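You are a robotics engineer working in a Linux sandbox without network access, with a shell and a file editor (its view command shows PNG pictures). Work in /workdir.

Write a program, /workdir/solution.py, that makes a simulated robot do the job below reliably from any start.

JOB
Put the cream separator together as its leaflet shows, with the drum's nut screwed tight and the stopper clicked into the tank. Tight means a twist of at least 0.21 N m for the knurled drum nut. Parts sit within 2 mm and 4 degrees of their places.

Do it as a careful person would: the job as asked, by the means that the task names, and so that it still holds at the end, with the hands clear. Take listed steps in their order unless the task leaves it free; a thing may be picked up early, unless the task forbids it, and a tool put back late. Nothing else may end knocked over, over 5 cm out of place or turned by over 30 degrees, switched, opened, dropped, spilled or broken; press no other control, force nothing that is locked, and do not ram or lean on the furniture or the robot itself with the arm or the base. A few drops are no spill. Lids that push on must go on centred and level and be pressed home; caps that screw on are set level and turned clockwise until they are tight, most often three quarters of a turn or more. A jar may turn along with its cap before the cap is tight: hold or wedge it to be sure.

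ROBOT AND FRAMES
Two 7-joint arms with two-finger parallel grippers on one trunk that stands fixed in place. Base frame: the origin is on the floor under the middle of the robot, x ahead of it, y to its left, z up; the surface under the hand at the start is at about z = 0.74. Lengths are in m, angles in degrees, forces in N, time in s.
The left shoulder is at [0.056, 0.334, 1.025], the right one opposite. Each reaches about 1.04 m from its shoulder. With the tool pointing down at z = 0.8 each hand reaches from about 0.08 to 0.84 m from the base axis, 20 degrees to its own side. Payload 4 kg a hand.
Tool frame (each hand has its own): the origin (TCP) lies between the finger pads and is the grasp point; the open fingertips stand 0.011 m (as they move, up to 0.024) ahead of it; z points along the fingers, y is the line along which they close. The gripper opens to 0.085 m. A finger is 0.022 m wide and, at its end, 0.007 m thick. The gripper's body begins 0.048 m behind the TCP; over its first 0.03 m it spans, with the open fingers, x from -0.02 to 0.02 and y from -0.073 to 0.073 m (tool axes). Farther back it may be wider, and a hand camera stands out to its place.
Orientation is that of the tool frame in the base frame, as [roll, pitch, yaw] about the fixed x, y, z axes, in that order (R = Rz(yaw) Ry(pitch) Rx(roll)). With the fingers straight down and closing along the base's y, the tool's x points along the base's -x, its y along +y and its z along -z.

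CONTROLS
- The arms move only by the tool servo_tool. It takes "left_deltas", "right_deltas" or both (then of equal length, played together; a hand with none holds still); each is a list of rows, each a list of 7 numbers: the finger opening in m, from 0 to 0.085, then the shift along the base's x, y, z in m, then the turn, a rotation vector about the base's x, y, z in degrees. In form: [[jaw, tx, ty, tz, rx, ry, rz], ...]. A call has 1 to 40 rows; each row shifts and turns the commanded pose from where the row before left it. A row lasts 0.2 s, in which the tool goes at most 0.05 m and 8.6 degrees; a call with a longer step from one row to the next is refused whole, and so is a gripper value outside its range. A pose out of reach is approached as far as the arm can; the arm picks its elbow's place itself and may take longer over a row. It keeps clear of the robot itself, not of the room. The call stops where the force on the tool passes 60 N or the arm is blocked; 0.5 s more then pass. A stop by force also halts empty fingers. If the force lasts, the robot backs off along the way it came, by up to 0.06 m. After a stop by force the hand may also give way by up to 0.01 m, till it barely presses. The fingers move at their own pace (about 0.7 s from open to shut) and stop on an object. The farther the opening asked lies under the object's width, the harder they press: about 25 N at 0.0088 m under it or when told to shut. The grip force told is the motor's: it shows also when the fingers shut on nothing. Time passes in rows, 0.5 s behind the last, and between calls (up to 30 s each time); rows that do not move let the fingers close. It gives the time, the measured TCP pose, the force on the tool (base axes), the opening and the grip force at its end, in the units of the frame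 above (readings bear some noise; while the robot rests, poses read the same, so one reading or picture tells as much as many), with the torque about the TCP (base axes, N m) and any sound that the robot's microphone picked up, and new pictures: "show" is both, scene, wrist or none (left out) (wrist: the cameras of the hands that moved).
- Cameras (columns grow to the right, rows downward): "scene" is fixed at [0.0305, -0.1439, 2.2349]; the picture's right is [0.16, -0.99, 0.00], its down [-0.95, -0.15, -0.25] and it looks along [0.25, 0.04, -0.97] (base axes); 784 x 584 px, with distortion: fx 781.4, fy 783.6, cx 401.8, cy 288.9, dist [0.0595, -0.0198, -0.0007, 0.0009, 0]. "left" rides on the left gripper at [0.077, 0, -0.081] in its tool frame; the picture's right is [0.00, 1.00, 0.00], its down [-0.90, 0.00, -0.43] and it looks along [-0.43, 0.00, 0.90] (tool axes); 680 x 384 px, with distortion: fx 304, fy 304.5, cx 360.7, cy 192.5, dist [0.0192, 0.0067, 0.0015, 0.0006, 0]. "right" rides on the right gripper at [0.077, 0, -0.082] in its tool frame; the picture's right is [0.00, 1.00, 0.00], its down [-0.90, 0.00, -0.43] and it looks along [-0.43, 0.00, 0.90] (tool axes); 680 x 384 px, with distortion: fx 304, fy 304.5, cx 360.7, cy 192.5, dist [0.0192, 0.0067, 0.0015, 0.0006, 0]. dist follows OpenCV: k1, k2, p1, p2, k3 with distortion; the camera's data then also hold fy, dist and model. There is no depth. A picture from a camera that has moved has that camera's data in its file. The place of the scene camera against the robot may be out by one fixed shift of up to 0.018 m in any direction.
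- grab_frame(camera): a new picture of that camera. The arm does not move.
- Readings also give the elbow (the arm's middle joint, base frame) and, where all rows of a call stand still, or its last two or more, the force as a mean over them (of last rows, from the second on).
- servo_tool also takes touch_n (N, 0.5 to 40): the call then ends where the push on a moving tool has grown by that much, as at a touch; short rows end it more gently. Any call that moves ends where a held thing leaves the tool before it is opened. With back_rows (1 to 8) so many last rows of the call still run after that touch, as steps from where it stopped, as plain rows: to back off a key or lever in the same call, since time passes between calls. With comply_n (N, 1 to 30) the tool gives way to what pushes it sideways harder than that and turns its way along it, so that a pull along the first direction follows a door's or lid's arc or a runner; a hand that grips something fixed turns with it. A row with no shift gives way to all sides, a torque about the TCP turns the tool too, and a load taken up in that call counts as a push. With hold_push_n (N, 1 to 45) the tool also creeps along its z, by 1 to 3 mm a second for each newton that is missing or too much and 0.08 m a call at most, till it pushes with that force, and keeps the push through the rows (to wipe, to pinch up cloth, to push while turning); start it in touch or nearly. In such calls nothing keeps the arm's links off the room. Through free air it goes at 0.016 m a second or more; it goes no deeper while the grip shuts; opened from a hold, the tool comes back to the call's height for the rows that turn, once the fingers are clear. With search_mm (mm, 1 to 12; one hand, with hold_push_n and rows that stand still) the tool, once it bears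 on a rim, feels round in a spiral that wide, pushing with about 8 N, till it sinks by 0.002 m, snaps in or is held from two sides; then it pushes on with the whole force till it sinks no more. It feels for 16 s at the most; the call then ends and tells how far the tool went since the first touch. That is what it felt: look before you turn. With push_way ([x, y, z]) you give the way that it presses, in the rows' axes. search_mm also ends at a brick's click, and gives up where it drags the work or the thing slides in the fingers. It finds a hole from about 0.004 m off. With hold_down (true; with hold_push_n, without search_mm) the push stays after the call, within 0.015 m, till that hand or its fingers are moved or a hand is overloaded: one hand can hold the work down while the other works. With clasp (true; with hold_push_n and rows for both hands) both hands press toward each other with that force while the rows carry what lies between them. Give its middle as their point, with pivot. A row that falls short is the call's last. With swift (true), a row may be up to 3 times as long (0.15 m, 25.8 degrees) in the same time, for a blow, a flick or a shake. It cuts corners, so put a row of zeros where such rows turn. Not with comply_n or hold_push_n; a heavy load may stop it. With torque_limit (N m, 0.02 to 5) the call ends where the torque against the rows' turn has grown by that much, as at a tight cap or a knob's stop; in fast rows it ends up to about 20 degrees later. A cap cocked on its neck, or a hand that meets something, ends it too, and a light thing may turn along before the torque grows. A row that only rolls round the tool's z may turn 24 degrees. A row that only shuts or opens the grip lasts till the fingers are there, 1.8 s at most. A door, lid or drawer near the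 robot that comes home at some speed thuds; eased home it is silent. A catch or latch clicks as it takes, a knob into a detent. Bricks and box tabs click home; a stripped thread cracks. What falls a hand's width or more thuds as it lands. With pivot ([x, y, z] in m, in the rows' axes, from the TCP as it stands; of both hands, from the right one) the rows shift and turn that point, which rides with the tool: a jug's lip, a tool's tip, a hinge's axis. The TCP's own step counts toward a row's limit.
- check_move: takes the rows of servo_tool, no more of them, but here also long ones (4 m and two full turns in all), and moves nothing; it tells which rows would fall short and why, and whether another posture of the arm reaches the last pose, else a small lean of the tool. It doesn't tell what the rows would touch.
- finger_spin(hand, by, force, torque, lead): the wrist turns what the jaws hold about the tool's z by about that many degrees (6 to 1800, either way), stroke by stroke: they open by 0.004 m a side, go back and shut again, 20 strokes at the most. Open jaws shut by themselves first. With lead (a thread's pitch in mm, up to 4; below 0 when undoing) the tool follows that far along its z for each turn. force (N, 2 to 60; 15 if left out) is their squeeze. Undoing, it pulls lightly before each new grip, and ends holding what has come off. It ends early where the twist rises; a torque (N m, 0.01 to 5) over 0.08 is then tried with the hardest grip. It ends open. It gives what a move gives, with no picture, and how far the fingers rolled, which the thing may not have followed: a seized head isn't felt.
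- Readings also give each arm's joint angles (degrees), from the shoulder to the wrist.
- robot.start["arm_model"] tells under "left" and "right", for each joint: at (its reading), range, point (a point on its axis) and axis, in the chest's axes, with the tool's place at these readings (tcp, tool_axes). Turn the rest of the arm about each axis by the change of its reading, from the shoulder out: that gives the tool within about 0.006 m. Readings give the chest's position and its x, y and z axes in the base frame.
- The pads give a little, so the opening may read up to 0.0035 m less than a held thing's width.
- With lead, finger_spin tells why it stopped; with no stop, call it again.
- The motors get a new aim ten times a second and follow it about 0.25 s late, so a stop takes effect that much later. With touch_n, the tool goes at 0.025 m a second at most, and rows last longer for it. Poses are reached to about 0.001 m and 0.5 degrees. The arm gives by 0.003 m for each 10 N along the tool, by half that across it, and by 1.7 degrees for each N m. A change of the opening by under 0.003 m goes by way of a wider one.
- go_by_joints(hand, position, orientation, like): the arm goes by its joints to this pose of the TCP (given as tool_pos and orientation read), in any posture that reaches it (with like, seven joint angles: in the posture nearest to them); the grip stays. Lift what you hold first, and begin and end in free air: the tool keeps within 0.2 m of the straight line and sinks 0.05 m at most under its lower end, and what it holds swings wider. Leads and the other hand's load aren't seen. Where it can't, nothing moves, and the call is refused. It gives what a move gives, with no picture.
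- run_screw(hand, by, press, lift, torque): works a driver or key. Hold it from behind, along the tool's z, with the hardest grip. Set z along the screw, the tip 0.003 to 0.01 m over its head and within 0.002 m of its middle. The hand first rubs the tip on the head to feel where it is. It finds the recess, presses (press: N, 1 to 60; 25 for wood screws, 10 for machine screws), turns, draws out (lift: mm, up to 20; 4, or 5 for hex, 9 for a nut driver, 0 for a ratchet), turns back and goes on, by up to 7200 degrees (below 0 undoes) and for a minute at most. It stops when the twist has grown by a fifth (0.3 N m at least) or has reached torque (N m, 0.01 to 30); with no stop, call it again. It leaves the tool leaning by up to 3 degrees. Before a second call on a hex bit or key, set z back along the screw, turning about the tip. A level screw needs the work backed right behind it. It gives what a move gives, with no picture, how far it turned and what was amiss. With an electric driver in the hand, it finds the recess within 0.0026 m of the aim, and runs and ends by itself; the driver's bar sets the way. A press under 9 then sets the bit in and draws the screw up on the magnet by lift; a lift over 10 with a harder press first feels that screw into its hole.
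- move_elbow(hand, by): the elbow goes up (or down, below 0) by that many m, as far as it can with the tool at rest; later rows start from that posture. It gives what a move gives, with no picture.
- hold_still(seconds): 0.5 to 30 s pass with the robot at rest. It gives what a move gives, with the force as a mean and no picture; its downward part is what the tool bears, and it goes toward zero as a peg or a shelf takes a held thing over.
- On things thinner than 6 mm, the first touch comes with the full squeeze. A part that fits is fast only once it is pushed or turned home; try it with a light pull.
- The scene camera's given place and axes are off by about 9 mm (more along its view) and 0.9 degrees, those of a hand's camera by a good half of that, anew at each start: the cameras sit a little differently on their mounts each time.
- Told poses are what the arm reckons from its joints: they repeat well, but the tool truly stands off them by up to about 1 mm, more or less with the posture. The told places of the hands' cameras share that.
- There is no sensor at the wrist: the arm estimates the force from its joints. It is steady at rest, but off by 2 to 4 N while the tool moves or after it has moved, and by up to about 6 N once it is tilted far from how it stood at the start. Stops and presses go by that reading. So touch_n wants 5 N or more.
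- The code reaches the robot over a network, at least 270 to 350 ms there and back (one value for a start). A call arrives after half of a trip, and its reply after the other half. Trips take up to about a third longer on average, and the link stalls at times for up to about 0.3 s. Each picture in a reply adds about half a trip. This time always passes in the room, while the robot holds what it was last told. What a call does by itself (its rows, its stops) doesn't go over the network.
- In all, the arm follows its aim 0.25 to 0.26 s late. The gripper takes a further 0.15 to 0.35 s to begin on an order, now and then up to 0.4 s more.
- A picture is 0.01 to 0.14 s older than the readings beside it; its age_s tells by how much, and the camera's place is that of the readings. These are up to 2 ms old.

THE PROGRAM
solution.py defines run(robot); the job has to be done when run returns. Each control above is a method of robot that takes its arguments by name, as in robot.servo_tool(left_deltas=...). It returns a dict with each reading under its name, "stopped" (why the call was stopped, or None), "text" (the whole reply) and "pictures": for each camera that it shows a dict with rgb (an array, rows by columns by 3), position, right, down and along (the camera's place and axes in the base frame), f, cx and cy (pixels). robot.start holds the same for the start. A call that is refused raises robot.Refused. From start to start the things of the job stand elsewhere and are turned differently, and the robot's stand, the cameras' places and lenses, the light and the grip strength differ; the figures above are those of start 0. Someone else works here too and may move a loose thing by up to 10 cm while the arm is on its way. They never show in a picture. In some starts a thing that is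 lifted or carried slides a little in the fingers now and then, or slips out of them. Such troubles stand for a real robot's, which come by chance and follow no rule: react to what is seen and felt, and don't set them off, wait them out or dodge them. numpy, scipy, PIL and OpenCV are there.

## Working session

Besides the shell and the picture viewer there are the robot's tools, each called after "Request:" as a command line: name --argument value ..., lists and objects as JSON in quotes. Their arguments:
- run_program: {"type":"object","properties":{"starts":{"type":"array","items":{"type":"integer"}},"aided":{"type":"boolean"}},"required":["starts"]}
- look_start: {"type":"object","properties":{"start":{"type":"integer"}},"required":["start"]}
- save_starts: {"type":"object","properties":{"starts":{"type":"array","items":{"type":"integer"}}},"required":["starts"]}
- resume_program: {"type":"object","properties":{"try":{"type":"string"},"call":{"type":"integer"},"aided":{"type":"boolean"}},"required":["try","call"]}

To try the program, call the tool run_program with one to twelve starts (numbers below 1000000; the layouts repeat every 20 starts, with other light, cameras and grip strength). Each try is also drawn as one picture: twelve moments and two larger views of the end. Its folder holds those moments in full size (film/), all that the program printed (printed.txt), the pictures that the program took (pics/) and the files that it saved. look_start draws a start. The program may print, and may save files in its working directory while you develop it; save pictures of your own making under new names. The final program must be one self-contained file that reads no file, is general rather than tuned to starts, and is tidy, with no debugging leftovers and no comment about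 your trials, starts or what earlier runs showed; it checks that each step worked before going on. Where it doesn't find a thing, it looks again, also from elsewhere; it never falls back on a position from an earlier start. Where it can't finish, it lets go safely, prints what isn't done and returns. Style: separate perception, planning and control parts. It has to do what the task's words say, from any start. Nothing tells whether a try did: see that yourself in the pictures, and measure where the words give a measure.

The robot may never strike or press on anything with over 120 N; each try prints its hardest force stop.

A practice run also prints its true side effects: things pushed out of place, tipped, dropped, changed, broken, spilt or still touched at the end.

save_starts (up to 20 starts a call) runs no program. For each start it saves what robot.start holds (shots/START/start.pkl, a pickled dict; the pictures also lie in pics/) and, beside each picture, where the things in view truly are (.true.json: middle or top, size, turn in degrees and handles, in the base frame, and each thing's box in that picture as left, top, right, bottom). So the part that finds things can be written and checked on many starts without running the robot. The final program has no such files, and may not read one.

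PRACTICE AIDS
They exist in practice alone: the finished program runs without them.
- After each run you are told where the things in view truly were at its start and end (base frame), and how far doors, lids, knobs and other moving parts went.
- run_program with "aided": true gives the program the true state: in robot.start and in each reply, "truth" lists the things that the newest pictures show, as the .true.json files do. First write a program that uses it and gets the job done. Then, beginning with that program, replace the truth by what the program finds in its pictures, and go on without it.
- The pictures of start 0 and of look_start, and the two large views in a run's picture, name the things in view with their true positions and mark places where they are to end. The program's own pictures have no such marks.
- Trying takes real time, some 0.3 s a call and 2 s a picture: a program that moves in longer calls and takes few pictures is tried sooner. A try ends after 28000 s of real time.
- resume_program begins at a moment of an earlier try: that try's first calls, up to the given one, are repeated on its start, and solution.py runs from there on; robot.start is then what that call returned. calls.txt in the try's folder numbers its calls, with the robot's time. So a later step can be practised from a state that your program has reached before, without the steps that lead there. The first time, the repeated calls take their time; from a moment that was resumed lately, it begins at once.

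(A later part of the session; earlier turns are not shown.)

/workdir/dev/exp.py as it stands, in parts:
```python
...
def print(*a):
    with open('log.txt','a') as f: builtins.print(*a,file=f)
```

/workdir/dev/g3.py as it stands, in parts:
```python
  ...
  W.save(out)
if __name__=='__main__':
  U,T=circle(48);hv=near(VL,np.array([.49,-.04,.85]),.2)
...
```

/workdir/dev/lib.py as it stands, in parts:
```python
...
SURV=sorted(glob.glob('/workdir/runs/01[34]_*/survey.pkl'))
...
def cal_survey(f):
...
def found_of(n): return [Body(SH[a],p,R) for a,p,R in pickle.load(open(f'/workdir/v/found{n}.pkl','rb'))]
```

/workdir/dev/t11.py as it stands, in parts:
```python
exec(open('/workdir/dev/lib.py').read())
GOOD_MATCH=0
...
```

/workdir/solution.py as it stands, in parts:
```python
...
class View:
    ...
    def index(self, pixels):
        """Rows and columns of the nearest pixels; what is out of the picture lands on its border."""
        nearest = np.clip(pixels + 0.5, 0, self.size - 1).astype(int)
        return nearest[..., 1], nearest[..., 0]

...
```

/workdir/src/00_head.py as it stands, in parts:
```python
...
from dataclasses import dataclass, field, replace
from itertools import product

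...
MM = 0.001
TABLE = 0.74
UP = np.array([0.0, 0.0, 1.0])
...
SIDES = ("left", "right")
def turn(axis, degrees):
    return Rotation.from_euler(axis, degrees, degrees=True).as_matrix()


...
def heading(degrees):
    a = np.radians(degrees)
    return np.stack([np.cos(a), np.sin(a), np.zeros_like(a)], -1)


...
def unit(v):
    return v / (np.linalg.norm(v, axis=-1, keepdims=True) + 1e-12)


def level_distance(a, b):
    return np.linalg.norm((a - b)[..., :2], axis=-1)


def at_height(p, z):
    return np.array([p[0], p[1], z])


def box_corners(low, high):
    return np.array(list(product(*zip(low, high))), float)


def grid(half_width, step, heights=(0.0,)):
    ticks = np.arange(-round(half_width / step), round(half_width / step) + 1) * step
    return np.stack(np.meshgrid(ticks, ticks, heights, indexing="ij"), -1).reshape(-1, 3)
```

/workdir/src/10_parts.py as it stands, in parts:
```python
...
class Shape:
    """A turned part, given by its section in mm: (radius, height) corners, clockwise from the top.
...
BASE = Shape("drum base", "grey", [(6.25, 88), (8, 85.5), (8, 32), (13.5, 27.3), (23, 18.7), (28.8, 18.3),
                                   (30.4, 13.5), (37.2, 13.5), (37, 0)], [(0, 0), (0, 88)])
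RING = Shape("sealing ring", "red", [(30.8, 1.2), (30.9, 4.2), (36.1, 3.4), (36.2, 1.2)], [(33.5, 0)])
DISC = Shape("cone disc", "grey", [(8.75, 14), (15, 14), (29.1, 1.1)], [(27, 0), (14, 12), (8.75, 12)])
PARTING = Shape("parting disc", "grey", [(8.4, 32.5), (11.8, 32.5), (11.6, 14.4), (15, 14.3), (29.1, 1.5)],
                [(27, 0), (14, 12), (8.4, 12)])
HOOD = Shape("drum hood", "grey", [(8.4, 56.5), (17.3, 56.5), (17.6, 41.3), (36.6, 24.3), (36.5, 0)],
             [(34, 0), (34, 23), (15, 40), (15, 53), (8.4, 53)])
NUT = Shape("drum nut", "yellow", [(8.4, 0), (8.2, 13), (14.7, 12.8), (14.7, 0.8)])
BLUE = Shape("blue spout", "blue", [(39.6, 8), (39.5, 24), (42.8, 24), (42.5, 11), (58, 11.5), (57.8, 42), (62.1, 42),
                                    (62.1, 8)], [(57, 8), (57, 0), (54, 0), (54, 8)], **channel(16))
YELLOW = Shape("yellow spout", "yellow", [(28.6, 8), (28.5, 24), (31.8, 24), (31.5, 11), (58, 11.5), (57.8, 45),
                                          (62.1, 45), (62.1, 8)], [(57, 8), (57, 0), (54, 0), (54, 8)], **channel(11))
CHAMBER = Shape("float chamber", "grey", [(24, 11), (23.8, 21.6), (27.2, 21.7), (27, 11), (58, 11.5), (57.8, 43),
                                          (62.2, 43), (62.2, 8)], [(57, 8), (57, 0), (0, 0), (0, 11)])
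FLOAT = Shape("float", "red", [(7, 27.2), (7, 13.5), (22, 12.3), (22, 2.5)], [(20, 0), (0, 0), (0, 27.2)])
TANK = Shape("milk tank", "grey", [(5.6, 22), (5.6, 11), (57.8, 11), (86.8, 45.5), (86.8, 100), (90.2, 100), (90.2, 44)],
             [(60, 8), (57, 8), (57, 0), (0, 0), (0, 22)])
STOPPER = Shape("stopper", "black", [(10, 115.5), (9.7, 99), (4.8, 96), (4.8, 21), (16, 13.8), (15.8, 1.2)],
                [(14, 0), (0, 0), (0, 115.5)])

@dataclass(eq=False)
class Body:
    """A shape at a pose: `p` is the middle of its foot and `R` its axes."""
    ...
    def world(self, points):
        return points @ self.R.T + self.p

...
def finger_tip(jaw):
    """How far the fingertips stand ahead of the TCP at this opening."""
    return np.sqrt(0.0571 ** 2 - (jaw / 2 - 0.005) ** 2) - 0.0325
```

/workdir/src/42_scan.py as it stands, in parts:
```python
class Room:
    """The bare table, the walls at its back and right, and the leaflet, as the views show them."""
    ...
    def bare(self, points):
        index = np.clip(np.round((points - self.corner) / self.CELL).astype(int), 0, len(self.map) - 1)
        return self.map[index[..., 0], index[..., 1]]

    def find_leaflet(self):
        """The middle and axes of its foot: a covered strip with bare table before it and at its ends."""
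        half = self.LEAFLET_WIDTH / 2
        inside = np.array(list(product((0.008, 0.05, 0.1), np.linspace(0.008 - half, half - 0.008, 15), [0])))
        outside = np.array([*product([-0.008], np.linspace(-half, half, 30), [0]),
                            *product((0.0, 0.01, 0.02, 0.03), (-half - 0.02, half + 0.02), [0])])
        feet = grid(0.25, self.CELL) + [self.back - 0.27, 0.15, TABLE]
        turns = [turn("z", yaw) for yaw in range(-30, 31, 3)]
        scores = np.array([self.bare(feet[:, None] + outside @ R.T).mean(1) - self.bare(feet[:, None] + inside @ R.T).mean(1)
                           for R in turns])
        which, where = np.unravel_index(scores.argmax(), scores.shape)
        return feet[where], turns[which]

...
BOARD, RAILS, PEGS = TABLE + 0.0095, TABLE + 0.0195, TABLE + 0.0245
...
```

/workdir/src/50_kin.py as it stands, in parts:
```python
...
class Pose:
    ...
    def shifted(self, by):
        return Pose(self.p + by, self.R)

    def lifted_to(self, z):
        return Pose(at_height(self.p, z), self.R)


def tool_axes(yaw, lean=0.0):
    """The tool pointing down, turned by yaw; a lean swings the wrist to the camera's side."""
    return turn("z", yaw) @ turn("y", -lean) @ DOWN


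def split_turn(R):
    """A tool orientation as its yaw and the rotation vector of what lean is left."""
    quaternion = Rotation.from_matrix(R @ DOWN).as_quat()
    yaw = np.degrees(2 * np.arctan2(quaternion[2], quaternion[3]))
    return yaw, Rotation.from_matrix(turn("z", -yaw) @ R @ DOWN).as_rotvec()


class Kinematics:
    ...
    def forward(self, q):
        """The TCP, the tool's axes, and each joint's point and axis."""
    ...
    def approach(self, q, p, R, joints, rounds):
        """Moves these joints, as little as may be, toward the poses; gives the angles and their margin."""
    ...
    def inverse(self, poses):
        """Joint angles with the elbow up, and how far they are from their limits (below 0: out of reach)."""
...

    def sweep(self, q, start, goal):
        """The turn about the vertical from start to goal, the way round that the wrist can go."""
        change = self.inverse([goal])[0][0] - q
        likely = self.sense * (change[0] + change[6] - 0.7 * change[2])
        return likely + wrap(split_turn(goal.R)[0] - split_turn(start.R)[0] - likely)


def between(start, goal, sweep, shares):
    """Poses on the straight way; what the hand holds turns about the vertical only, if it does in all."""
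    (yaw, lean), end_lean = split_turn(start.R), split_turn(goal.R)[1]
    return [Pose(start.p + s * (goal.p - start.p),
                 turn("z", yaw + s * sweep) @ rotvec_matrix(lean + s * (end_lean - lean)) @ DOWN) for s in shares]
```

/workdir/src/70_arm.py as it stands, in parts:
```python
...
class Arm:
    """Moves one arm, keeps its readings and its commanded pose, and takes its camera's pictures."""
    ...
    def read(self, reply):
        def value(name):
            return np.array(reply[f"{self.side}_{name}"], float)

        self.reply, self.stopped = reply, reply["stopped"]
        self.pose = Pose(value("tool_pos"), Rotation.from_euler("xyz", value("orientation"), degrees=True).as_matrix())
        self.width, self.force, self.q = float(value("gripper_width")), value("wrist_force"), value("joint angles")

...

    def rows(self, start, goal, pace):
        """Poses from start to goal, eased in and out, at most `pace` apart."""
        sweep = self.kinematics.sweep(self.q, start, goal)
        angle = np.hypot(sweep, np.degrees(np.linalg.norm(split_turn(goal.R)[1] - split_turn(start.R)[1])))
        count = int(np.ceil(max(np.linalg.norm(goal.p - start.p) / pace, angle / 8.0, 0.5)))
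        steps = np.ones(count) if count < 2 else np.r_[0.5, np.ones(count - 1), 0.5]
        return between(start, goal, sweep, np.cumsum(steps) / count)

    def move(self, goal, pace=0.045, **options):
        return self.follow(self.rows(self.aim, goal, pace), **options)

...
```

```bash
cd /workdir
cat > src/55_world.py <<'E'


# ----------------------------------------------------------------------------------------------
# Planning: what is in the way
# ----------------------------------------------------------------------------------------------

IDLE_HAND = Shape("idle hand", "black", [(0, 450), (100, 450), (100, 60), (55, -20), (0, -20)])
PAD_BALLS = 12


def in_hand(body, pose):
    """The body in the frame of a tool at that pose."""
    return replace(body, p=(body.p - pose.p) @ pose.R, R=pose.R.T @ body.R)


def carried(held, pose):
    """Where a held body is with the tool at that pose."""
    return replace(held, p=pose.p + pose.R @ held.p, R=pose.R @ held.R)


def carrier(held, body):
    """The tool pose that puts a held body at this one's pose."""
    R = body.R @ held.R.T
    return Pose(body.p - R @ held.p, R)


def hand_balls(jaw):
    """Balls (x, y, z, radius in the tool frame) that cover the hand; those of the pads come first."""
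    half, tip = jaw / 2, finger_tip(jaw)
    pads = [(x, s * (half + 0.004), tip - z, 0.006) for x in (-0.005, 0.005) for s in (-1, 1) for z in (0.006, 0.017, 0.028)]
    links = [(0, s * (half + y), tip - z, 0.014) for s in (-1, 1) for y, z in ((0.008, 0.044), (0.019, 0.056))]
    palm = [(0, y * max(0.03, half + 0.011), -0.069, 0.021) for y in (-1, -0.5, 0, 0.5, 1)]
    wrist = [(0, -0.015, -0.1, 0.04), (0, 0.015, -0.1, 0.04), *((0, 0, -z, 0.05) for z in (0.14, 0.18, 0.22, 0.26, 0.31))]
    cameras = [(0.083, 0, -0.094, 0.026), (0.05, 0, -0.11, 0.025), *((0.06, y, -0.17, 0.03) for y in (-0.022, 0.022))]
    return np.array(pads + links + palm + wrist + cameras)


def load_balls(held):
    """Small balls, in the tool frame, on the outside of a held body."""
    shape = held.shape
    ways = heading(np.linspace(0, 360, max(8, int(shape.radius / 0.003)), endpoint=False))
    outer = [(r, z) for r, z in shape.section if r >= shape.section[shape.section[:, 1] <= z + MM, 0].max() - MM]
    points = [[(0, 0, 0)], *(r * ways + z * UP for r, z in outer)]
    points += [low + box_corners((0, 0, 0), (1, 1, 1)) * (high - low) * [share, 1, 1]
               for low, high in shape.blocks for share in (0.33, 0.66, 1)]
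    return np.pad(held.world(np.vstack(points)), ((0, 0), (0, 1)))


def body_gap(body, points):
    """How far the points are from the body; below 0 inside it."""
    shape, local = body.shape, body.local(points)
    offset = np.stack([np.hypot(local[:, 0], local[:, 1]), local[:, 2]], -1)[:, None] - shape.section
    share = np.clip((offset * shape.sides).sum(-1) / (shape.sides ** 2).sum(-1), 0, 1)
    gap = np.linalg.norm(offset - share[..., None] * shape.sides, axis=-1).min(1)
    crossed = ((offset[..., 1] > 0) != (offset[..., 1] > shape.sides[:, 1])) & ((offset * shape.normals).sum(-1) * shape.sides[:, 1] > 0)
    gap = np.where(crossed.sum(1) % 2, -gap, gap)
    for low, high in shape.blocks:
        out = np.maximum(low - local, local - high)
        gap = np.minimum(gap, np.linalg.norm(np.maximum(out, 0), axis=1) + np.minimum(out.max(1), 0))
    return gap


def clearance(poses, balls, bodies, room=None):
    """For each tool pose, the least gap (0.05 m at most) between the balls and the bodies or the room."""
    R, p = np.array([pose.R for pose in poses]), np.array([pose.p for pose in poses])
    points = (balls[:, :3] @ R.transpose(0, 2, 1) + p[:, None]).reshape(-1, 3)
    radii = np.tile(balls[:, 3], len(poses))
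    gaps = np.minimum(0.05, room.gap(points) - radii) if room else np.full(len(points), 0.05)
    for body in bodies:
        span = max([body.shape.radius, *body.shape.blocks[:, 1, 0]]) + 0.05 + radii
        near = (level_distance(points, body.p) < span) & (points[:, 2] < body.p[2] + body.shape.height + 0.05 + radii)
        gaps[near] = np.minimum(gaps[near], body_gap(body, points[near]) - radii[near])
    return gaps.reshape(len(poses), -1).min(1)


@dataclass
class World:
    """What is known: the room, the stack from the housing up, and the parts that lie loose."""
    room: Room
    stack: list
    loose: list

    def others(self, body=None):
        return [other for other in self.stack + self.loose if other is not body]
E
cat > src/60_plan.py <<'E'


# ----------------------------------------------------------------------------------------------
# Planning: grips, steps and routes
# ----------------------------------------------------------------------------------------------

class Unfinished(Exception):
    """The job can't be taken further."""


@dataclass
class Grip:
    """How a part is taken, in m. With a `wall`, its wall at that radius is pinched; else the whole of it."""
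    height: float
    ahead: float
    lowest: float
    opening: float
    shut: float
    width: float
    leans: tuple
    wall: float = 0.0

    def holds(self, width):
        return -min(0.003, 0.6 * self.width) < width - self.width < 0.004


SLIGHT, WIDE = (0, -10, 10, -18, 18), (0, -15, 15, -25, 25, -35, 35)
# The pads touch `height` above the foot and `ahead` of the TCP; the fingertips stay above `lowest`.
GRIPS = {
    BASE: Grip(0.071, 0.005, 0.04, 0.042, 0.0, 0.0156, SLIGHT),
    RING: Grip(0.0025, 0.0105, -0.007, 0.085, 0.066, 0.0718, SLIGHT),
    DISC: Grip(0.001, 0.013, -0.008, 0.075, 0.052, 0.0562, SLIGHT),
    PARTING: Grip(0.025, 0.015, 0.014, 0.046, 0.0, 0.0239, SLIGHT),
    HOOD: Grip(0.0495, 0.0145, 0.038, 0.058, 0.0, 0.0331, SLIGHT),
    NUT: Grip(0.0075, 0.018, 0.0015, 0.05, 0.0, 0.0285, (0,)),
    BLUE: Grip(0.034, 0.016, 0.0245, 0.02, 0.0, 0.0049, WIDE, wall=0.06),
    YELLOW: Grip(0.033, 0.013, 0.018, 0.02, 0.0, 0.0049, WIDE, wall=0.06),
    CHAMBER: Grip(0.031, 0.013, 0.016, 0.02, 0.0, 0.0049, WIDE, wall=0.06),
    FLOAT: Grip(0.021, 0.017, 0.0135, 0.034, 0.0, 0.0141, WIDE),
    TANK: Grip(0.081, 0.005, 0.055, 0.024, 0.0, 0.0019, WIDE, wall=0.0885),
    STOPPER: Grip(0.107, 0.006, 0.07, 0.045, 0.0, 0.0198, WIDE),
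}


@dataclass
class Step:
    """Where a part goes, as heights of its foot above the table: at its seat, and clear of the stack.

    It may be let go `slack` above the seat; `yaw` counts from the housing's, and `spin` is a clockwise turn at the seat.
    """
    shape: Shape
    seat: float
    clear: float
    slack: float = 0.003
    yaw: float = None
    spin: float = 0.0


STEPS = [
    Step(BASE, 0.075, 0.115, slack=0.004, spin=120),
    Step(RING, 0.0887, 0.178, slack=0.017),
    *(Step(DISC, 0.096 + 0.0035 * i, 0.176, slack=max(0.004, 0.009 - 0.0035 * i)) for i in range(5)),
    Step(PARTING, 0.1135, 0.176),
    Step(HOOD, 0.094, 0.178),
    Step(NUT, 0.151, 0.18, slack=0.011, spin=150),
    Step(BLUE, 0.088, 0.178, yaw=135),
    Step(YELLOW, 0.123, 0.178, yaw=225),
    Step(CHAMBER, 0.161, 0.188),
    Step(FLOAT, 0.172, 0.222),
    Step(TANK, 0.197, 0.224),
    Step(STOPPER, 0.208, 0.312),
]
HOVER = 0.06
YAWS = np.arange(0, 360, 15.0)
LEVELS = (0.0, 0.93, 0.98, 1.03, 1.08, 1.13, 1.18)


def seat_of(step, housing):
    return Body(step.shape, at_height(housing.p, TABLE + step.seat), turn("z", housing.yaw + (step.yaw or 0)))


def hold(body, yaw, lean, side):
    """The body in the frame of a tool that grips it at this yaw and lean from its own axes."""
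    grip, R = GRIPS[body.shape], tool_axes(yaw, lean)
    lowest = grip.lowest if body.p[2] > BOARD + 0.004 else max(grip.lowest, 0.0003)
    dip = (finger_tip(grip.width) - grip.ahead) * -R[2, 2] + 0.011 * abs(R[2, 0])
    contact = side * grip.wall * R[:, 1] + max(grip.height, lowest + dip) * UP
    return in_hand(Body(body.shape, np.zeros(3)), Pose(contact - grip.ahead * R[:, 2], R))


def fingers_fit(body, held):
    """The fingers must miss a spout's channel and the rails under the ring, which run along y."""
    if body.shape is RING:
        return abs((body.R @ held.R.T)[0, 1]) > 0.97
    return not body.shape.blocks.size or held.R[:, 0] @ unit(held.p * [0, 1, 0]) > -0.75


@dataclass
class Plan:
    """The arm that moves a part, the part's pose in its hand, and where the part goes."""
    arm: object
    held: Body
    target: Body
    cost: float


def strain(arm, room, poses, balls, bodies):
    """What each pose costs (inf where it can't be taken), and the wrist's roll in it."""
    q, margin = arm.kinematics.inverse(poses)
    margin = np.minimum(margin, q[:, 3] - 10)
    gap = np.minimum(clearance(poses, balls, bodies, room), room.gap(arm.kinematics.forward(q)[2][:, 3]) - 0.06)
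    cost = 4 * np.maximum(0, 1 - gap / 0.025) ** 2 + 3 * np.maximum(0, 1 - margin / 32) ** 2
    return np.where((gap > 0.001) & (margin > 5), cost, np.inf), q[:, 6]


def station_costs(arm, room, holds, places, bodies, close):
    """The cost of each hold through these places of the body; it may come near the `close` bodies."""
    balls = hand_balls(GRIPS[places[0].shape].opening)
    costs, rolls = [], []
    for place in places:
        poses = [carrier(held, place) for held in holds]
        cost, roll = strain(arm, room, poses, balls, bodies)
        costs.append(np.where(clearance(poses, balls[PAD_BALLS:], [place, *close]) > -0.004, cost, np.inf))
        rolls.append(roll)
    return np.where(np.ptp(rolls, axis=0) < 180, np.max(costs, 0), np.inf), rolls[0]


def plans(arms, world, body, target, step):
    """The ways to take the body and put it at the target, the best first."""
    grip, found = GRIPS[body.shape], []
    kinds = list(product(grip.leans, (-1, 1) if grip.wall else (1,)))
    holds = [hold(body, yaw, lean, side) for lean, side in kinds for yaw in YAWS]
    fitting = np.where([fingers_fit(body, held) for held in holds], 0, np.inf)
    lifts = [replace(body, p=body.p + z * UP) for z in (0, HOVER / 2, HOVER)]
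    lowest = replace(target, p=target.p + step.slack * UP)
    drops = [lowest, replace(target, p=at_height(target.p, TABLE + step.clear))]
    drops += [replace(lowest, R=turn("z", -share * step.spin) @ target.R) for share in (0.5, 1) if step.spin]
    close = world.stack if level_distance(target.p, world.stack[0].p) < 0.01 else []
    for arm in arms:
        idle = [Body(IDLE_HAND, parking(other).p) for other in arms if other is not arm]
        start = [other for other in world.others(body) if level_distance(other.p, body.p) < 0.02]
        take, take_roll = station_costs(arm, world.room, holds, lifts,
                                        [b for b in world.others(body) + idle if b not in start], start)
        put, put_roll = station_costs(arm, world.room, holds, drops,
                                      [b for b in world.others(body) + idle if b not in close], close)
        take += fitting + np.abs(take_roll - arm.q[6]) / 400 + np.repeat([abs(lean) / 25 for lean, _ in kinds], len(YAWS))
        for i in np.flatnonzero(np.isfinite(take)):
            same_kind = np.arange(len(YAWS)) + i - i % len(YAWS) if step.yaw is None else np.array([i])
            costs = put[same_kind] + np.abs(put_roll[same_kind] - take_roll[i]) / 200
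            if np.isfinite(costs.min()):
                spun = YAWS[same_kind[costs.argmin()] % len(YAWS)] - YAWS[i % len(YAWS)]
                found.append(Plan(arm, holds[i], replace(target, R=turn("z", spun) @ target.R), take[i] + costs.min()))
    return sorted(found, key=lambda plan: plan.cost)


def parking(arm):
    side = -arm.kinematics.sense
    return Pose(np.array([0.38, 0.36 if side > 0 else -0.31, 1.1]), tool_axes(side * 100))


def stretch(start, goal, sweep, pace):
    """Poses from start to goal, eased in and out, at most `pace` and 8 degrees apart."""
    angle = np.hypot(sweep, np.degrees(np.linalg.norm(split_turn(goal.R)[1] - split_turn(start.R)[1])))
    count = int(np.ceil(max(np.linalg.norm(goal.p - start.p) / pace, angle / 8.0, 0.5)))
    steps = np.ones(count) if count < 2 else np.r_[0.5, np.ones(count - 1), 0.5]
    return between(start, goal, sweep, np.cumsum(steps) / count)


def route(kinematics, q, room, bodies, balls, start, goal, pace):
    """The shortest way from start to goal that keeps clear and that the arm can follow, or None."""
    sweep = kinematics.sweep(q, start, goal)
    hub = np.array([0.45, -0.2 * kinematics.sense, 0])
    ways = {}
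    for first, second, via_hub in product(LEVELS, LEVELS, (False, True)):
        a, b = start.lifted_to(max(first, start.p[2])), goal.lifted_to(max(second, goal.p[2]))
        middle = at_height(hub, max(a.p[2], b.p[2]))
        corners = [start, a, *([Pose(middle, start.R), Pose(middle, goal.R)] if via_hub else []), b, goal]
        length = np.linalg.norm(np.diff([corner.p for corner in corners], axis=0), axis=1).sum()
        ways[a.p[2], b.p[2], via_hub] = length + 0.3 * via_hub, corners
    wanted = min(0.022, clearance([start, goal], balls, bodies, room).min() - 0.002)
    for margin in (wanted, wanted / 2):
        for _, corners in sorted(ways.values(), key=lambda way: way[0]):
            legs = [(a, b, 0.0 if a.R is b.R else sweep) for a, b in zip(corners, corners[1:])
                    if a.R is not b.R or np.linalg.norm(a.p - b.p) > 1e-6]
            fine = [pose for leg in legs for pose in stretch(*leg, 0.015)]
            if clearance(fine, balls, bodies, room).min() >= margin:
                poses = [pose for leg in legs for pose in stretch(*leg, pace)]
                if kinematics.follows(q, poses, room):
                    return poses
    return None
E
python - <<'E'
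s=open('/workdir/src/50_kin.py').read()
s=s.replace('''    def sweep(self, q, start, goal):''','''    def follows(self, q, poses, room):
        """Whether the arm, moving its joints least, gets through the poses with its elbow off the walls."""
        q = np.atleast_2d(q)
        for pose in poses:
            q, reached = self.approach(q, pose.p[None], pose.R[None], list(range(7)), 4)
            if not reached[0] or self.margin(q)[0] < 2 or q[0, 3] < 12 or room.gap(self.forward(q)[2][0, 3]) < 0.055:
                return False
        return True

    def sweep(self, q, start, goal):''')
open('/workdir/src/50_kin.py','w').write(s)
s=open('/workdir/src/70_arm.py').read()
a=s.index('    def rows(self');b=s.index('    def move(self')
s=s[:a]+'''    def rows(self, start, goal, pace):
        return stretch(start, goal, self.kinematics.sweep(self.q, start, goal), pace)

'''+s[b:]
open('/workdir/src/70_arm.py','w').write(s)
E
cat > dev/t15.py <<'E'
exec(open('/workdir/dev/lib.py').read())
class R0:
    def __init__(s,st): s.start=st
def world_of(f):
    d,views,B,H=cal_survey(f);F=found_of(f[-13:-11])
    return d,World(Room(views),[F[0]],F[1:])
if __name__=='__main__':
  for f in SURV[int(sys.argv[1])::int(sys.argv[2])]:
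    d,W=world_of(f);arms=[Arm(R0(d['start']),s) for s in SIDES];o=[];t0=time.time()
    for a in arms: a.aim=parking(a);a.q=a.kinematics.inverse([a.aim])[0][0]
    for st in STEPS:
        b=[x for x in W.loose if x.shape is st.shape][0];tg=seat_of(st,W.stack[0])
        P=plans(arms,W,b,tg,st)
        if P:
            p=P[0];a=p.arm;g=carrier(p.held,b).shifted(HOVER*UP);r=carrier(p.held,replace(p.target,p=at_height(tg.p,TABLE+st.clear)))
            hb=hand_balls(GRIPS[b.shape].opening)
            r1=route(a.kinematics,a.q,W.room,W.others(),hb,a.aim,g,.045)
            q=a.kinematics.inverse([g])[0][0]
            r2=route(a.kinematics,q,W.room,W.others(b),np.vstack([hb,load_balls(p.held)]),g,r,.04)
            a.aim=r.shifted(.01*UP);a.q=a.kinematics.inverse([a.aim])[0][0]
            lean=np.degrees(np.arcsin(-g.R[2,0]))
            o.append(f"{b.shape.name[-4:]}:{a.side[0]}{p.cost:.1f} l{lean:.0f} {len(r1) if r1 else 'NONE'}/{len(r2) if r2 else 'NONE'}|")
        else: o.append(f"{b.shape.name[-4:]}:NOPLAN|")
        W.loose.remove(b);W.stack.append(tg)
    print(f[-13:-11],W.stack[0].p[:2]*1000,*o,round(time.time()-t0),flush=True)
E
export OMP_NUM_THREADS=1 OPENBLAS_NUM_THREADS=1; (python dev/t15.py 4 2 > v/a.txt 2>&1 & python dev/t15.py 5 2 > v/b.txt 2>&1; wait); cat v/a.txt v/b.txt
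```

```text
40 [484.3 -40.8] base:r0.1 l0 13/13| ring:l0.3 l0 8/15| disc:r0.6 l-10 9/13| disc:r0.0 l0 9/12| disc:r0.8 l-18 12/15| disc:l0.5 l0 12/15| disc:l0.4 l0 10/13| disc:r0.0 l-0 8/8| hood:l0.0 l0 9/13|  nut:r0.1 l-0 11/9| pout:l1.2 l-0 8/34| pout:r0.5 l-0 16/12| mber:r0.3 l-0 10/16| loat:l0.0 l0 15/13| tank:r0.1 l-0 14/18| pper:r0.6 l-15 15/23| 7
46 [534.   10.4] base:l0.2 l0 9/12| ring:l0.5 l0 11/15| disc:l0.8 l10 16/13| disc:l0.8 l10 11/15| disc:l0.0 l0 8/13| disc:r0.1 l-0 14/11| disc:l0.1 l-0 10/15| disc:l0.0 l-0 9/8| hood:l0.0 l-0 9/13|  nut:r0.1 l0 7/8| pout:r0.8 l-0 7/25| pout:r0.8 l-0 5/25| mber:r0.5 l-0 11/16| loat:NOPLAN| tank:r0.1 l0 15/13| pper:r0.7 l-15 17/25| 6
48 [634.  -39.5] base:r0.0 l-8 12/11| ring:l0.9 l10 10/15| disc:l0.5 l10 12/16| disc:l0.4 l10 12/15| disc:l0.6 l10 11/14| disc:l0.4 l10 10/13| disc:r0.1 l0 8/12| disc:r0.3 l-0 9/8| hood:l0.5 l10 8/11|  nut:r0.0 l0 8/9| pout:r0.7 l0 8/23| pout:r1.2 l-15 11/12| mber:r0.1 l-0 14/16| loat:r1.0 l15 28/11| tank:r0.1 l-0 11/15| pper:r1.1 l25 17/18| 4
50 [483.4  10.1] base:r0.0 l0 13/11| ring:l0.3 l-0 8/14| disc:l0.5 l0 9/12| disc:l1.5 l18 27/15| disc:r0.7 l-18 9/13| disc:l0.4 l-0 11/14| disc:r0.1 l-0 10/12| disc:r0.0 l-0 9/8| hood:l0.0 l0 9/12|  nut:r0.2 l0 11/10| pout:l0.8 l0 7/23| pout:r0.9 l-0 8/26| mber:r1.1 l-0 20/18| loat:l0.3 l-0 21/14| tank:r0.0 l-0 15/15| pper:l1.1 l15 23/13| 5
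52 [483.6  10.5] base:r0.0 l-12 13/11| ring:l0.3 l0 8/15| disc:r0.5 l-10 8/12| disc:r0.9 l18 15/14| disc:l0.6 l0 10/13| disc:l1.3 l18 20/16| disc:l0.4 l0 11/15| disc:l0.4 l0 10/9| hood:l0.0 l-0 8/13|  nut:r0.1 l-0 12/9| pout:l0.9 l-0 7/23| pout:r0.5 l0 7/13| mber:r0.4 l0 14/13| loat:r0.0 l0 13/13| tank:r0.0 l-0 11/15| pper:r0.7 l-15 14/21| 6
54 [484.    9.7] base:r0.1 l-0 13/11| ring:l0.3 l0 8/14| disc:l0.5 l0 10/12| disc:r0.7 l-18 9/13| disc:r1.5 l18 17/15| disc:r0.0 l-0 7/12| disc:l0.4 l0 11/15| disc:r0.0 l-0 7/8| hood:l0.1 l-0 13/17|  nut:r0.0 l-0 6/8| pout:l0.3 l-0 8/12| pout:l0.5 l-0 9/14| mber:l1.1 l25 11/17| loat:r0.0 l0 11/11| tank:r0.0 l0 9/14| pper:r1.0 l15 14/21| 6
44 [484.3 -39.3] base:r0.0 l0 12/11| ring:l0.3 l0 8/15| disc:r0.6 l-10 9/14| disc:r0.0 l0 9/12| disc:l0.6 l0 12/15| disc:l0.4 l0 10/13| disc:r0.8 l-18 13/16| disc:r0.0 l0 8/9| hood:l0.0 l-0 9/12|  nut:r0.2 l-0 9/8| pout:r0.8 l0 14/24| pout:r0.7 l-0 10/23| mber:r1.4 l-15 18/15| loat:l0.7 l15 11/11| tank:r0.1 l-0 13/11| pper:r0.8 l15 12/13| 7
47 [583.4 -39.4] base:l0.2 l0 11/11| ring:l0.5 l0 10/15| disc:l0.1 l-0 11/15| disc:l0.5 l-0 11/15| disc:l0.0 l-0 8/13| disc:r0.1 l0 13/12| disc:l0.3 l-0 9/14| disc:r0.0 l0 9/8| hood:l0.1 l-0 8/12|  nut:r0.3 l0 10/12| pout:r0.8 l-0 8/24| pout:r0.9 l-0 9/23| mber:r0.0 l-0 11/16| loat:r0.0 l-0 12/12| tank:r0.0 l0 10/15| pper:r1.0 l15 15/16| 6
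49 [633.7   9.7] base:l0.2 l-0 10/12| ring:l0.6 l0 11/15| disc:l0.2 l0 11/14| disc:l0.1 l0 10/12| disc:l0.2 l0 13/16| disc:l0.0 l0 10/13| disc:l0.1 l0 12/15| disc:l0.1 l0 8/9| hood:l0.4 l-0 8/13|  nut:r0.2 l0 13/8| pout:r0.9 l-0 7/26| pout:r4.9 l-35 8/NONE| mber:r0.3 l0 17/15| loat:l0.6 l15 10/12| tank:r0.3 l0 14/15| pper:r1.4 l25 15/22| 10
51 [534.1  10.3] base:l0.2 l-0 9/12| ring:l0.5 l-0 10/14| disc:l1.2 l10 23/15| disc:r0.1 l-0 14/12| disc:r0.9 l18 13/13| disc:l0.2 l-0 10/13| disc:l0.2 l0 12/15| disc:l0.0 l-0 8/8| hood:l0.1 l7 12/17|  nut:l3.6 l-0 28/20| pout:r0.7 l0 8/23| pout:l0.3 l-0 8/12| mber:r0.1 l0 9/16| loat:l0.0 l0 12/12| tank:r0.2 l-0 14/17| pper:r0.7 l-15 15/17| 5
53 [584.4   9.4] base:l0.2 l-0 9/11| ring:l0.5 l0 10/14| disc:l0.1 l-0 11/14| disc:r0.1 l0 14/12| disc:l0.3 l-0 11/15| disc:l0.1 l-0 8/12| disc:l0.4 l-0 9/13| disc:r0.0 l0 9/8| hood:l0.1 l-0 13/17|  nut:r0.1 l0 8/8| pout:r0.1 l0 9/12| pout:r1.1 l-15 10/13| mber:r0.0 l-0 14/16| loat:l0.0 l0 12/13| tank:r0.1 l0 13/15| pper:l1.0 l-15 14/15| 6
55 [533.7  10.3] base:l0.3 l8 10/11| ring:l0.5 l0 10/14| disc:l0.9 l10 16/13| disc:l0.7 l10 11/15| disc:r0.1 l0 14/12| disc:l0.1 l-0 10/14| disc:l0.0 l-0 8/12| disc:l0.0 l0 9/8| hood:l0.0 l-0 8/12|  nut:l2.2 l-0 8/10| pout:r0.3 l0 9/13| pout:r0.8 l-0 22/22| mber:r0.5 l0 14/18| loat:r0.8 l15 17/11| tank:r0.0 l0 12/15| pper:r0.8 l15 12/19| 6
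```

```bash
cd /workdir; python - <<'E'
s=open('/workdir/src/60_plan.py').read()
s=s.replace('''SLIGHT, WIDE = (0, -10, 10, -18, 18), (0, -15, 15, -25, 25, -35, 35)''','''SLIGHT = (0, -10, 10, -18, 18)
WIDE = (0, -15, 15, -25, 25, -35, 35)
WIDEST = (*WIDE, -45, 45, -55)''')
s=s.replace("0.0285, (0,)),","0.0285, SLIGHT),").replace("0.0141, WIDE)","0.0141, WIDEST)").replace("0.0198, WIDE)","0.0198, WIDEST)")
s=s.replace('''    yaw: float = None
    spin: float = 0.0
''','''    yaw: float = None
    spin: float = 0.0
    screwed: bool = False
''').replace("slack=0.011, spin=150)","slack=0.011, spin=150, screwed=True)")
s=s.replace("kinds = list(product(grip.leans,","kinds = list(product((0,) if step.screwed else grip.leans,")
s=s.replace('''        take += fitting + np.abs(take_roll - arm.q[6]) / 400 + np.repeat([abs(lean) / 25 for lean, _ in kinds], len(YAWS))
''','''        take += fitting + np.abs(take_roll - arm.q[6]) / 400 + 0.7 * parked(arm)
        take += np.repeat([abs(lean) / 25 for lean, _ in kinds], len(YAWS))
''')
s=s.replace('''def stretch(start''','''def parked(arm):
    return np.linalg.norm(arm.aim.p - parking(arm).p) < 0.01


def stretch(start''')
s+='''

def choose(arms, world, body, target, step):
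    """The best plan whose carry has a route, or None."""
    for plan in plans(arms, world, body, target, step)[:12]:
        start = carrier(plan.held, body).shifted(HOVER * UP)
        goal = carrier(plan.held, plan.target).shifted((TABLE + step.clear - target.p[2]) * UP)
        balls = np.vstack([hand_balls(GRIPS[body.shape].width), load_balls(plan.held)])
        kinematics = plan.arm.kinematics
        if route(kinematics, kinematics.inverse([start])[0][0], world.room, world.others(body), balls, start, goal, 0.045):
            return plan
    return None


def world_at(world, index):
    """The world as it will be when the step of that index begins."""
    stack, loose = list(world.stack), list(world.loose)
    for step in STEPS[len(stack) - 1:index]:
        loose.remove(next(body for body in loose if body.shape is step.shape))
        stack.append(seat_of(step, stack[0]))
    return replace(world, stack=stack, loose=loose)


def hardship(arms, world, body):
    """What the body's step will cost from where it lies; inf if the stack will then hit or cover it."""
    index = next(i for i, step in enumerate(STEPS) if step.shape is body.shape and i >= len(world.stack) - 1)
    later = world_at(world, index)
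    outside = load_balls(body)[:, :3]
    if any(body_gap(part, outside).min() < 0.008 for part in later.stack[len(world.stack):]):
        return np.inf
    plan = choose(arms, later, body, seat_of(STEPS[index], later.stack[0]), STEPS[index])
    return plan.cost if plan else np.inf


def set_aside(arms, world, body):
    """A plan and its step that put the body on free table, from where its own step is easy; or None."""
    shape, room = body.shape, world.room
    spots = grid(0.3, 0.02) + [0.6, -0.16, TABLE]
    spots = spots[(spots[:, 0] > world.front + 0.01) & (level_distance(spots, world.board) > 0.24 + shape.radius)]
    spots = spots[room.bare(spots[:, None] + grid(shape.radius + 0.01, 0.01)).all(1)]
    space = np.min([room.gap(spots + 0.02 * UP), level_distance(spots, world.stack[0].p) - 0.12,
                    *(body_gap(other, spots + 0.015 * UP) for other in world.others(body))], 0) - shape.radius
    merit = np.minimum(space, 0.08) - 0.1 * level_distance(spots, np.array([0.5, -0.24, 0]))
    step = Step(shape, 0.0, 0.04, yaw=0.0 if shape.blocks.size else None)
    for spot in spots[space > 0.025][np.argsort(-merit[space > 0.025])][:12:3]:
        for yaw in (225, 270, 180, 315, 135, 0, 90, 45) if shape.blocks.size else (0,):
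            target = Body(shape, spot, turn("z", yaw))
            after = replace(world, loose=[target if other is body else other for other in world.loose])
            outside = load_balls(target)[:, :3] + 0.005 * UP
            if min(room.gap(outside).min(), *(body_gap(other, outside).min() for other in world.others(body))) > 0.015:
                plan = choose(arms, world, body, target, step)
                if plan and hardship(arms, after, target) < HARD:
                    return plan, step
    return None
'''
s=s.replace("HOVER = 0.06\n","HOVER = 0.06\nHARD = 4.0\n")
open('/workdir/src/60_plan.py','w').write(s)
s=open('/workdir/src/55_world.py').read()
s=s.replace('''    """What is known: the room, the stack from the housing up, and the parts that lie loose."""
    room: Room
    stack: list
    loose: list
''','''    """The room, the stack from the housing up, the loose parts, the board's middle and the nearest x sure to be table."""
    room: Room
    stack: list
    loose: list
    board: np.ndarray
    front: float
''')
s+='''

def build_world(room, housing, loose):
    room.free([housing, *loose])
    board = np.mean([body.p for body in loose if body.shape in (DISC, PARTING, RING)], 0)
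    return World(room, [housing], loose, board, min(body.p[0] for body in loose))
'''
open('/workdir/src/55_world.py','w').write(s)
s=open('/workdir/src/42_scan.py').read()
s=s.replace('''    def find_leaflet(self):''','''    def free(self, bodies):
        """Counts the table under and just behind these bodies as bare."""
        cells = grid(0.65, self.CELL) + [0.65, 0, TABLE + 0.015]
        for body in bodies:
            covered = (level_distance(cells, body.p) < body.shape.radius + 0.02) | (body_gap(body, cells) < 0.02)
            self.map |= covered.reshape(self.map.shape)

    def find_leaflet(self):''')
open('/workdir/src/42_scan.py','w').write(s)
E
cat > dev/t15.py <<'E'
exec(open('/workdir/dev/lib.py').read())
class R0:
    def __init__(s,st): s.start=st
def world_of(f):
    d,views,B,H=cal_survey(f);F=found_of(f[-13:-11])
    return d,build_world(Room(views),F[0],F[1:])
if __name__=='__main__':
  for f in SURV[int(sys.argv[1])::int(sys.argv[2])]:
    d,W=world_of(f);arms=[Arm(R0(d['start']),s) for s in SIDES];o=[];t0=time.time()
    for a in arms: a.aim=parking(a);a.q=a.kinematics.inverse([a.aim])[0][0]
    def aside(b):
        h=hardship(arms,W,b)
        if h<HARD: return
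        r=set_aside(arms,W,b)
        o.append(f"[ASIDE {b.shape.name} {h:.1f} -> {(r[0].target.p*1000,round(r[0].cost,1)) if r else None}]")
        if r: W.loose[W.loose.index(b)]=r[0].target
    for st in STEPS:
        if st.shape is BLUE:
            for b in list(W.loose):
                if b.shape in (FLOAT,STOPPER,CHAMBER,TANK): aside(b)
        aside([x for x in W.loose if x.shape is st.shape][0])
        b=[x for x in W.loose if x.shape is st.shape][0];tg=seat_of(st,W.stack[0])
        p=choose(arms,W,b,tg,st)
        if p:
            a=p.arm;g=carrier(p.held,b).shifted(HOVER*UP);r=carrier(p.held,replace(p.target,p=at_height(tg.p,TABLE+st.clear)))
            for x in arms:
                if x is not a: x.aim=parking(x);x.q=x.kinematics.inverse([x.aim])[0][0]
            r1=route(a.kinematics,a.q,W.room,W.others(),hand_balls(GRIPS[b.shape].opening),a.aim,g,.045)
            a.aim=r.shifted(.01*UP);a.q=a.kinematics.inverse([a.aim])[0][0]
            lean=np.degrees(np.arcsin(-g.R[2,0]))
            o.append(f"{b.shape.name[-4:]}:{a.side[0]}{p.cost:.1f}{' l%.0f'%lean if abs(lean)>1 else ''}{'' if r1 else ' NOROUTE'}|")
        else: o.append(f"{b.shape.name[-4:]}:NOPLAN|")
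        W.loose.remove(b);W.stack.append(tg)
    print(f[-13:-11],W.stack[0].p[:2]*1000,*o,round(time.time()-t0),flush=True)
E
export OMP_NUM_THREADS=1 OPENBLAS_NUM_THREADS=1; (python dev/t15.py 2 2 > v/a.txt 2>&1 & python dev/t15.py 1 2 > v/b.txt 2>&1; wait); cat v/a.txt v/b.txt
```

```text
23 [633.8   9.7] base:l0.9| ring:l0.6| disc:l0.2| disc:l0.1| disc:l0.1| disc:l0.1| disc:l0.0| disc:l0.1| hood:l0.4|  nut:l0.5| pout:l1.2| pout:l0.5| mber:r0.9| loat:r0.6 l-15| tank:r0.7 l-15| pper:r1.0 l-25| 18
40 [484.3 -40.8] base:r0.8| ring:l1.0| disc:r1.3 l-10| disc:r0.0| disc:r0.8 l-18| disc:l1.2| disc:l0.4| disc:l0.0| hood:l0.0|  nut:l0.4| pout:l1.2| pout:l0.5| mber:r0.8| loat:r0.3| tank:r0.0| pper:r0.7 l15| 15
46 [534.   10.4] base:l0.9| ring:l0.5| disc:l0.8 l10| disc:l0.8 l10| disc:l0.0| disc:l0.4| disc:l0.1| disc:l0.0| hood:l0.0|  nut:l0.3| [ASIDE float inf -> (array([ 520., -260.,  740.]), np.float64(1.0))] pout:l0.9| pout:r1.6| mber:r0.4| loat:r0.0| tank:r0.2| pper:r0.7 l-15| 15
48 [634.  -39.5] base:r0.7 l-8| ring:l1.6 l10| disc:l0.5 l10| disc:l0.4 l10| disc:l0.6 l10| disc:l0.4 l10| disc:l0.5 l10| disc:l0.4 l10| hood:l0.4 l10|  nut:r0.7| pout:r0.8| pout:r1.2 l-15| mber:r0.1| loat:r1.0 l15| tank:r0.1| pper:r1.1 l25| 16
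50 [483.4  10.1] base:r0.7| ring:l1.0| disc:l0.5| disc:l1.5 l18| disc:l1.4 l18| disc:l0.4| disc:r0.7| disc:r0.0| hood:r0.6 l-10|  nut:r0.3| pout:r0.9| pout:r0.9| mber:r1.3| loat:r0.5| tank:r0.1| pper:r1.3 l15| 17
52 [483.6  10.5] base:r0.7 l-12| ring:l1.0| disc:r1.2 l-10| disc:r0.9 l18| disc:l1.3| disc:l1.3 l18| disc:l0.4| disc:l0.4| hood:l0.0|  nut:r0.8| pout:r1.0| pout:r0.5| mber:r0.8| loat:r0.0| tank:r0.0| pper:r0.7 l-15| 16
54 [484.    9.7] base:r0.8| ring:l1.0| disc:l0.5| disc:r1.4 l-18| disc:r1.5 l18| disc:r0.0| disc:l1.1| disc:l0.1| hood:l0.1|  nut:l0.4| pout:l0.2| pout:l0.4| mber:l1.1 l25| loat:l0.0| tank:r0.7| pper:r1.0 l15| 17
22 [533.8 -89.9] base:r0.8| ring:l1.0| disc:l0.6| disc:l0.1| disc:l1.1| disc:l0.0| disc:l0.0| disc:l0.0| hood:l0.1|  nut:l0.5| [ASIDE stopper inf -> (array([ 780., -120.,  740.]), np.float64(1.7))] pout:r1.7| pout:r0.1| mber:r0.2| loat:r0.6| tank:r0.0| [ASIDE stopper inf -> (array([ 480., -300.,  740.]), np.float64(1.1))] pper:r0.9 l-15| 54
25 [583.8   9.8] base:r0.7| ring:l1.1| disc:l0.1| disc:l0.4| disc:l0.5| disc:l0.4| disc:l0.0| disc:l0.0| hood:l0.1|  nut:l0.2| pout:l0.8| pout:l0.7| mber:r1.0| loat:r0.4| tank:r0.2| pper:r1.3 l25| 16
44 [484.3 -39.3] base:r0.7| ring:l1.0| disc:r1.3 l-10| disc:r0.0| disc:l1.3| disc:l0.4| disc:l1.5 l18| disc:l0.1| hood:l0.0|  nut:l0.2| pout:l1.3 l-15| pout:r1.4| mber:r1.5 l-15| loat:l1.3 l15| tank:r0.7| pper:r1.2 l15| 16
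47 [583.4 -39.4] base:l0.9| ring:l0.5| disc:l0.1| disc:l0.5| disc:l0.0| disc:l0.1| disc:l0.3| disc:l0.0| hood:l0.1|  nut:r1.0| pout:r0.8| pout:r1.0| mber:r0.0| loat:r0.0| tank:r0.0| pper:r1.0 l15| 15
49 [633.7   9.7] base:l0.9| ring:l0.6| disc:l0.2| disc:l0.1| disc:l0.2| disc:l0.0| disc:l0.1| disc:l0.1| hood:l0.4|  nut:l0.7| pout:l1.0| [ASIDE yellow spout inf -> (array([ 600., -240.,  740.]), np.float64(2.1))] pout:l1.0 l-15| mber:r1.0| loat:r0.7 l-15| tank:r0.3| pper:r1.4 l25| 23
51 [534.1  10.3] base:l0.9| ring:l0.5| disc:l1.2 l10| disc:l0.6 l10| disc:l0.9 l10| disc:l0.2| disc:l0.2| disc:l0.0| hood:l0.1|  nut:l3.3| pout:l0.7| pout:l0.5| mber:r0.9| loat:r0.0| tank:r0.0| pper:r0.9 l-15| 17
53 [584.4   9.4] base:l0.9| ring:l0.5| disc:l0.1| disc:l0.2| disc:l0.4| disc:l0.0| disc:l0.4| disc:l0.0| hood:l0.1|  nut:l0.2| pout:l0.2| pout:l1.5 l-35| mber:r0.9| loat:r0.1| tank:r0.1| pper:r1.3 l25| 17
55 [533.7  10.3] base:l1.0 l8| ring:l0.5| disc:l0.9 l10| disc:l0.7 l10| disc:l0.5 l10| disc:l0.1| disc:l0.0| disc:l0.0| hood:l0.0|  nut:l2.2| pout:l0.3| pout:r1.4| mber:r0.5| loat:r0.8 l15| tank:r0.0| pper:r0.8 l15| 20
```

```bash
cd /workdir; cat > dev/t16.py <<'E'
__name__='x';exec(open('/workdir/dev/t15.py').read())
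d,W=world_of(SURV[1]);arms=[Arm(R0(d['start']),s) for s in SIDES]
for a in arms: a.aim=parking(a);a.q=a.kinematics.inverse([a.aim])[0][0]
b=[x for x in W.loose if x.shape is STOPPER][0];print(b.p*1000,W.room.right,W.room.leaflet_p)
for pos in (b.p,np.array([.78,-.12,.74])):
  b.p=pos
  L=world_at(W,15);st=STEPS[15];tg=seat_of(st,L.stack[0])
  P=plans(arms,L,b,tg,st);print(len(P),[body_gap(p,load_balls(b)[:,:3]).min().round(3) for p in L.stack[-6:]])
  for p in P[:24]:
    s=carrier(p.held,b).shifted(HOVER*UP);g=carrier(p.held,p.target).shifted((TABLE+st.clear-tg.p[2])*UP);K=p.arm.kinematics
    balls=np.vstack([hand_balls(.02),load_balls(p.held)])
    r=route(K,K.inverse([s])[0][0],L.room,L.others(b),balls,s,g,.045)
    print(p.arm.side,round(p.cost,2),round(np.degrees(np.arcsin(-s.R[2,0]))),round(split_turn(s.R)[0]),round(split_turn(g.R)[0]),clearance([s,g],balls,L.others(b),L.room)*1000,r and len(r))
E
export OMP_NUM_THREADS=1 OPENBLAS_NUM_THREADS=1; time python dev/t16.py
```

```text
[ 440.8 -127.3  740. ] -0.58 [0.6 0.2 0.7]
11 [np.float64(0.155), np.float64(0.08), np.float64(0.113), np.float64(0.15), np.float64(0.171), np.float64(0.185)]
left 4.61 35 -30 15 [ 7.4 50. ] None
right 4.9 35 -30 -30 [ 7.4 50. ] None
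left 5.35 25 -15 0 [ 2.7 50. ] None
left 5.48 45 -30 15 [13.5 50. ] None
right 5.56 25 -15 -30 [ 2.7 50. ] None
right 5.59 45 -30 -45 [13.5 50. ] None
right 5.7 45 -45 -45 [ 7.7 50. ] None
right 6.88 -55 150 150 [ 8.2 50. ] None
right 7.07 -55 135 150 [ 1.8 50. ] None
left 7.64 -55 135 120 [ 1.8 50. ] None
left 8.33 -55 150 180 [ 8.2 50. ] None
60 [np.float64(0.258), np.float64(0.189), np.float64(0.206), np.float64(0.229), np.float64(0.265), np.float64(0.253)]
right 1.49 -15 210 225 [50. 50.] None
right 1.51 -15 195 210 [50. 50.] None
right 1.59 -15 180 195 [50. 50.] None
right 1.63 -15 225 240 [47.2 50. ] None
right 1.74 -25 240 255 [50. 50.] None
right 1.76 -25 225 240 [50. 50.] None
right 1.8 -25 210 225 [50. 50.] None
right 1.82 -15 165 180 [50. 50.] None
right 1.83 15 -15 -15 [27.6 50. ] None
right 1.87 -25 195 210 [45.5 50. ] None
right 2.03 -25 150 165 [45.5 50. ] None
right 2.08 15 45 60 [50. 50.] None
right 2.11 -25 255 255 [50. 50.] None
right 2.13 -35 225 240 [50. 50.] 15
right 2.13 -35 240 255 [50. 50.] None
right 2.17 -35 255 255 [50. 50.] None
right 2.19 25 60 75 [50. 50.] None
right 2.2 -15 240 240 [38.8 50. ] None
right 2.21 25 45 60 [50. 50.] None
right 2.28 -35 210 225 [37.7 50. ] 15
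right 2.4 25 30 60 [24.8 50. ] None
right 2.42 25 -45 -30 [26.8 50. ] None
right 2.48 15 -30 -15 [30.5 50. ] None
right 2.53 35 60 75 [50. 50.] None
real	0m23.486s
user	0m22.309s
sys	0m0.399s
```

```bash
cd /workdir; python - <<'E'
s=open('/workdir/src/60_plan.py').read()
a=s.index('def route(');b=s.index('def choose(')
s=s[:a]+'''def route(kinematics, q, room, bodies, balls, start, goal, pace):
    """The shortest way from start to goal that keeps clear and that the arm can follow, or None.

    It rises from the start, crosses over, by a hub to one side if need be, and sinks to the goal.
    """
    sweep = kinematics.sweep(q, start, goal)
    margin = min(0.02, 0.8 * clearance([start, goal], balls, bodies, room).min() - 0.002)

    def usable(poses):
        good = (kinematics.inverse(poses)[1] > 2) & (clearance(poses, balls, bodies, room) >= margin)
        return [pose for pose, ok in zip(poses, good) if ok]

    def leg(a, b, step):
        return stretch(a, b, 0.0 if a.R is b.R else sweep, step)

    @cache
    def clear(a, b):
        return clearance(leg(a, b, 0.015), balls, bodies, room).min() >= margin

    rises, sinks = ([end, *usable([end.lifted_to(max(z, end.p[2] + 0.03)) for z in LEVELS])] for end in (start, goal))
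    hubs = usable([Pose(at_height((start.p + goal.p) / 2 + shift, z), R)
                   for shift, z, R in product(grid(0.14, 0.14), LEVELS, (start.R, goal.R))])
    ways = [list(dict.fromkeys([start, a, *hub, b, goal]))
            for a, b, hub in product(rises, sinks, [[], *([hub] for hub in hubs)])]
    ways.sort(key=lambda way: sum(np.linalg.norm(b.p - a.p) + 0.04 for a, b in zip(way, way[1:])))
    for way in islice((way for way in ways if all(clear(a, b) for a, b in zip(way, way[1:]))), 25):
        poses = [pose for a, b in zip(way, way[1:]) for pose in leg(a, b, pace)]
        if kinematics.follows(q, poses, room):
            return poses
    return None


'''+s[b:]
s=s.replace("LEVELS = (0.0, 0.93, 0.98, 1.03, 1.08, 1.13, 1.18)","LEVELS = (0.93, 0.99, 1.05, 1.11, 1.17)")
open('/workdir/src/60_plan.py','w').write(s)
s=open('/workdir/src/50_kin.py').read()
s=s.replace("@dataclass\nclass Pose:","@dataclass(eq=False)\nclass Pose:")
open('/workdir/src/50_kin.py','w').write(s)
s=open('/workdir/src/00_head.py').read()
s=s.replace("from itertools import product","from functools import cache\nfrom itertools import islice, product")
open('/workdir/src/00_head.py','w').write(s)
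E
export OMP_NUM_THREADS=1 OPENBLAS_NUM_THREADS=1; time python dev/t16.py | cut -c1-100 | awk '{printf "%s %s %s %s; ", $1,$2,$3,$NF}'; python -V
```

```text
[ 440.8 -127.3 0.7]; 11 [np.float64(0.155), np.float64(0.08), np.; left 4.61 35 15; right 4.9 35 14; left 5.35 25 14; left 5.48 45 15; right 5.56 25 14; right 5.59 45 14; right 5.7 45 14; right 6.88 -55 14; right 7.07 -55 11; left 7.64 -55 11; left 8.33 -55 14; 60 [np.float64(0.258), np.float64(0.189), n; right 1.49 -15 13; right 1.51 -15 13; right 1.59 -15 13; right 1.63 -15 13; right 1.74 -25 13; right 1.76 -25 13; right 1.8 -25 13; right 1.82 -15 13; right 1.83 15 14; right 1.87 -25 13; right 2.03 -25 13; right 2.08 15 13; right 2.11 -25 13; right 2.13 -35 13; right 2.13 -35 13; right 2.17 -35 13; right 2.19 25 13; right 2.2 -15 13; right 2.21 25 13; right 2.28 -35 13; right 2.4 25 13; right 2.42 25 13; right 2.48 15 None; right 2.53 35 13; Python 3.13.15
real	0m20.786s
user	0m20.373s
sys	0m0.421s
```

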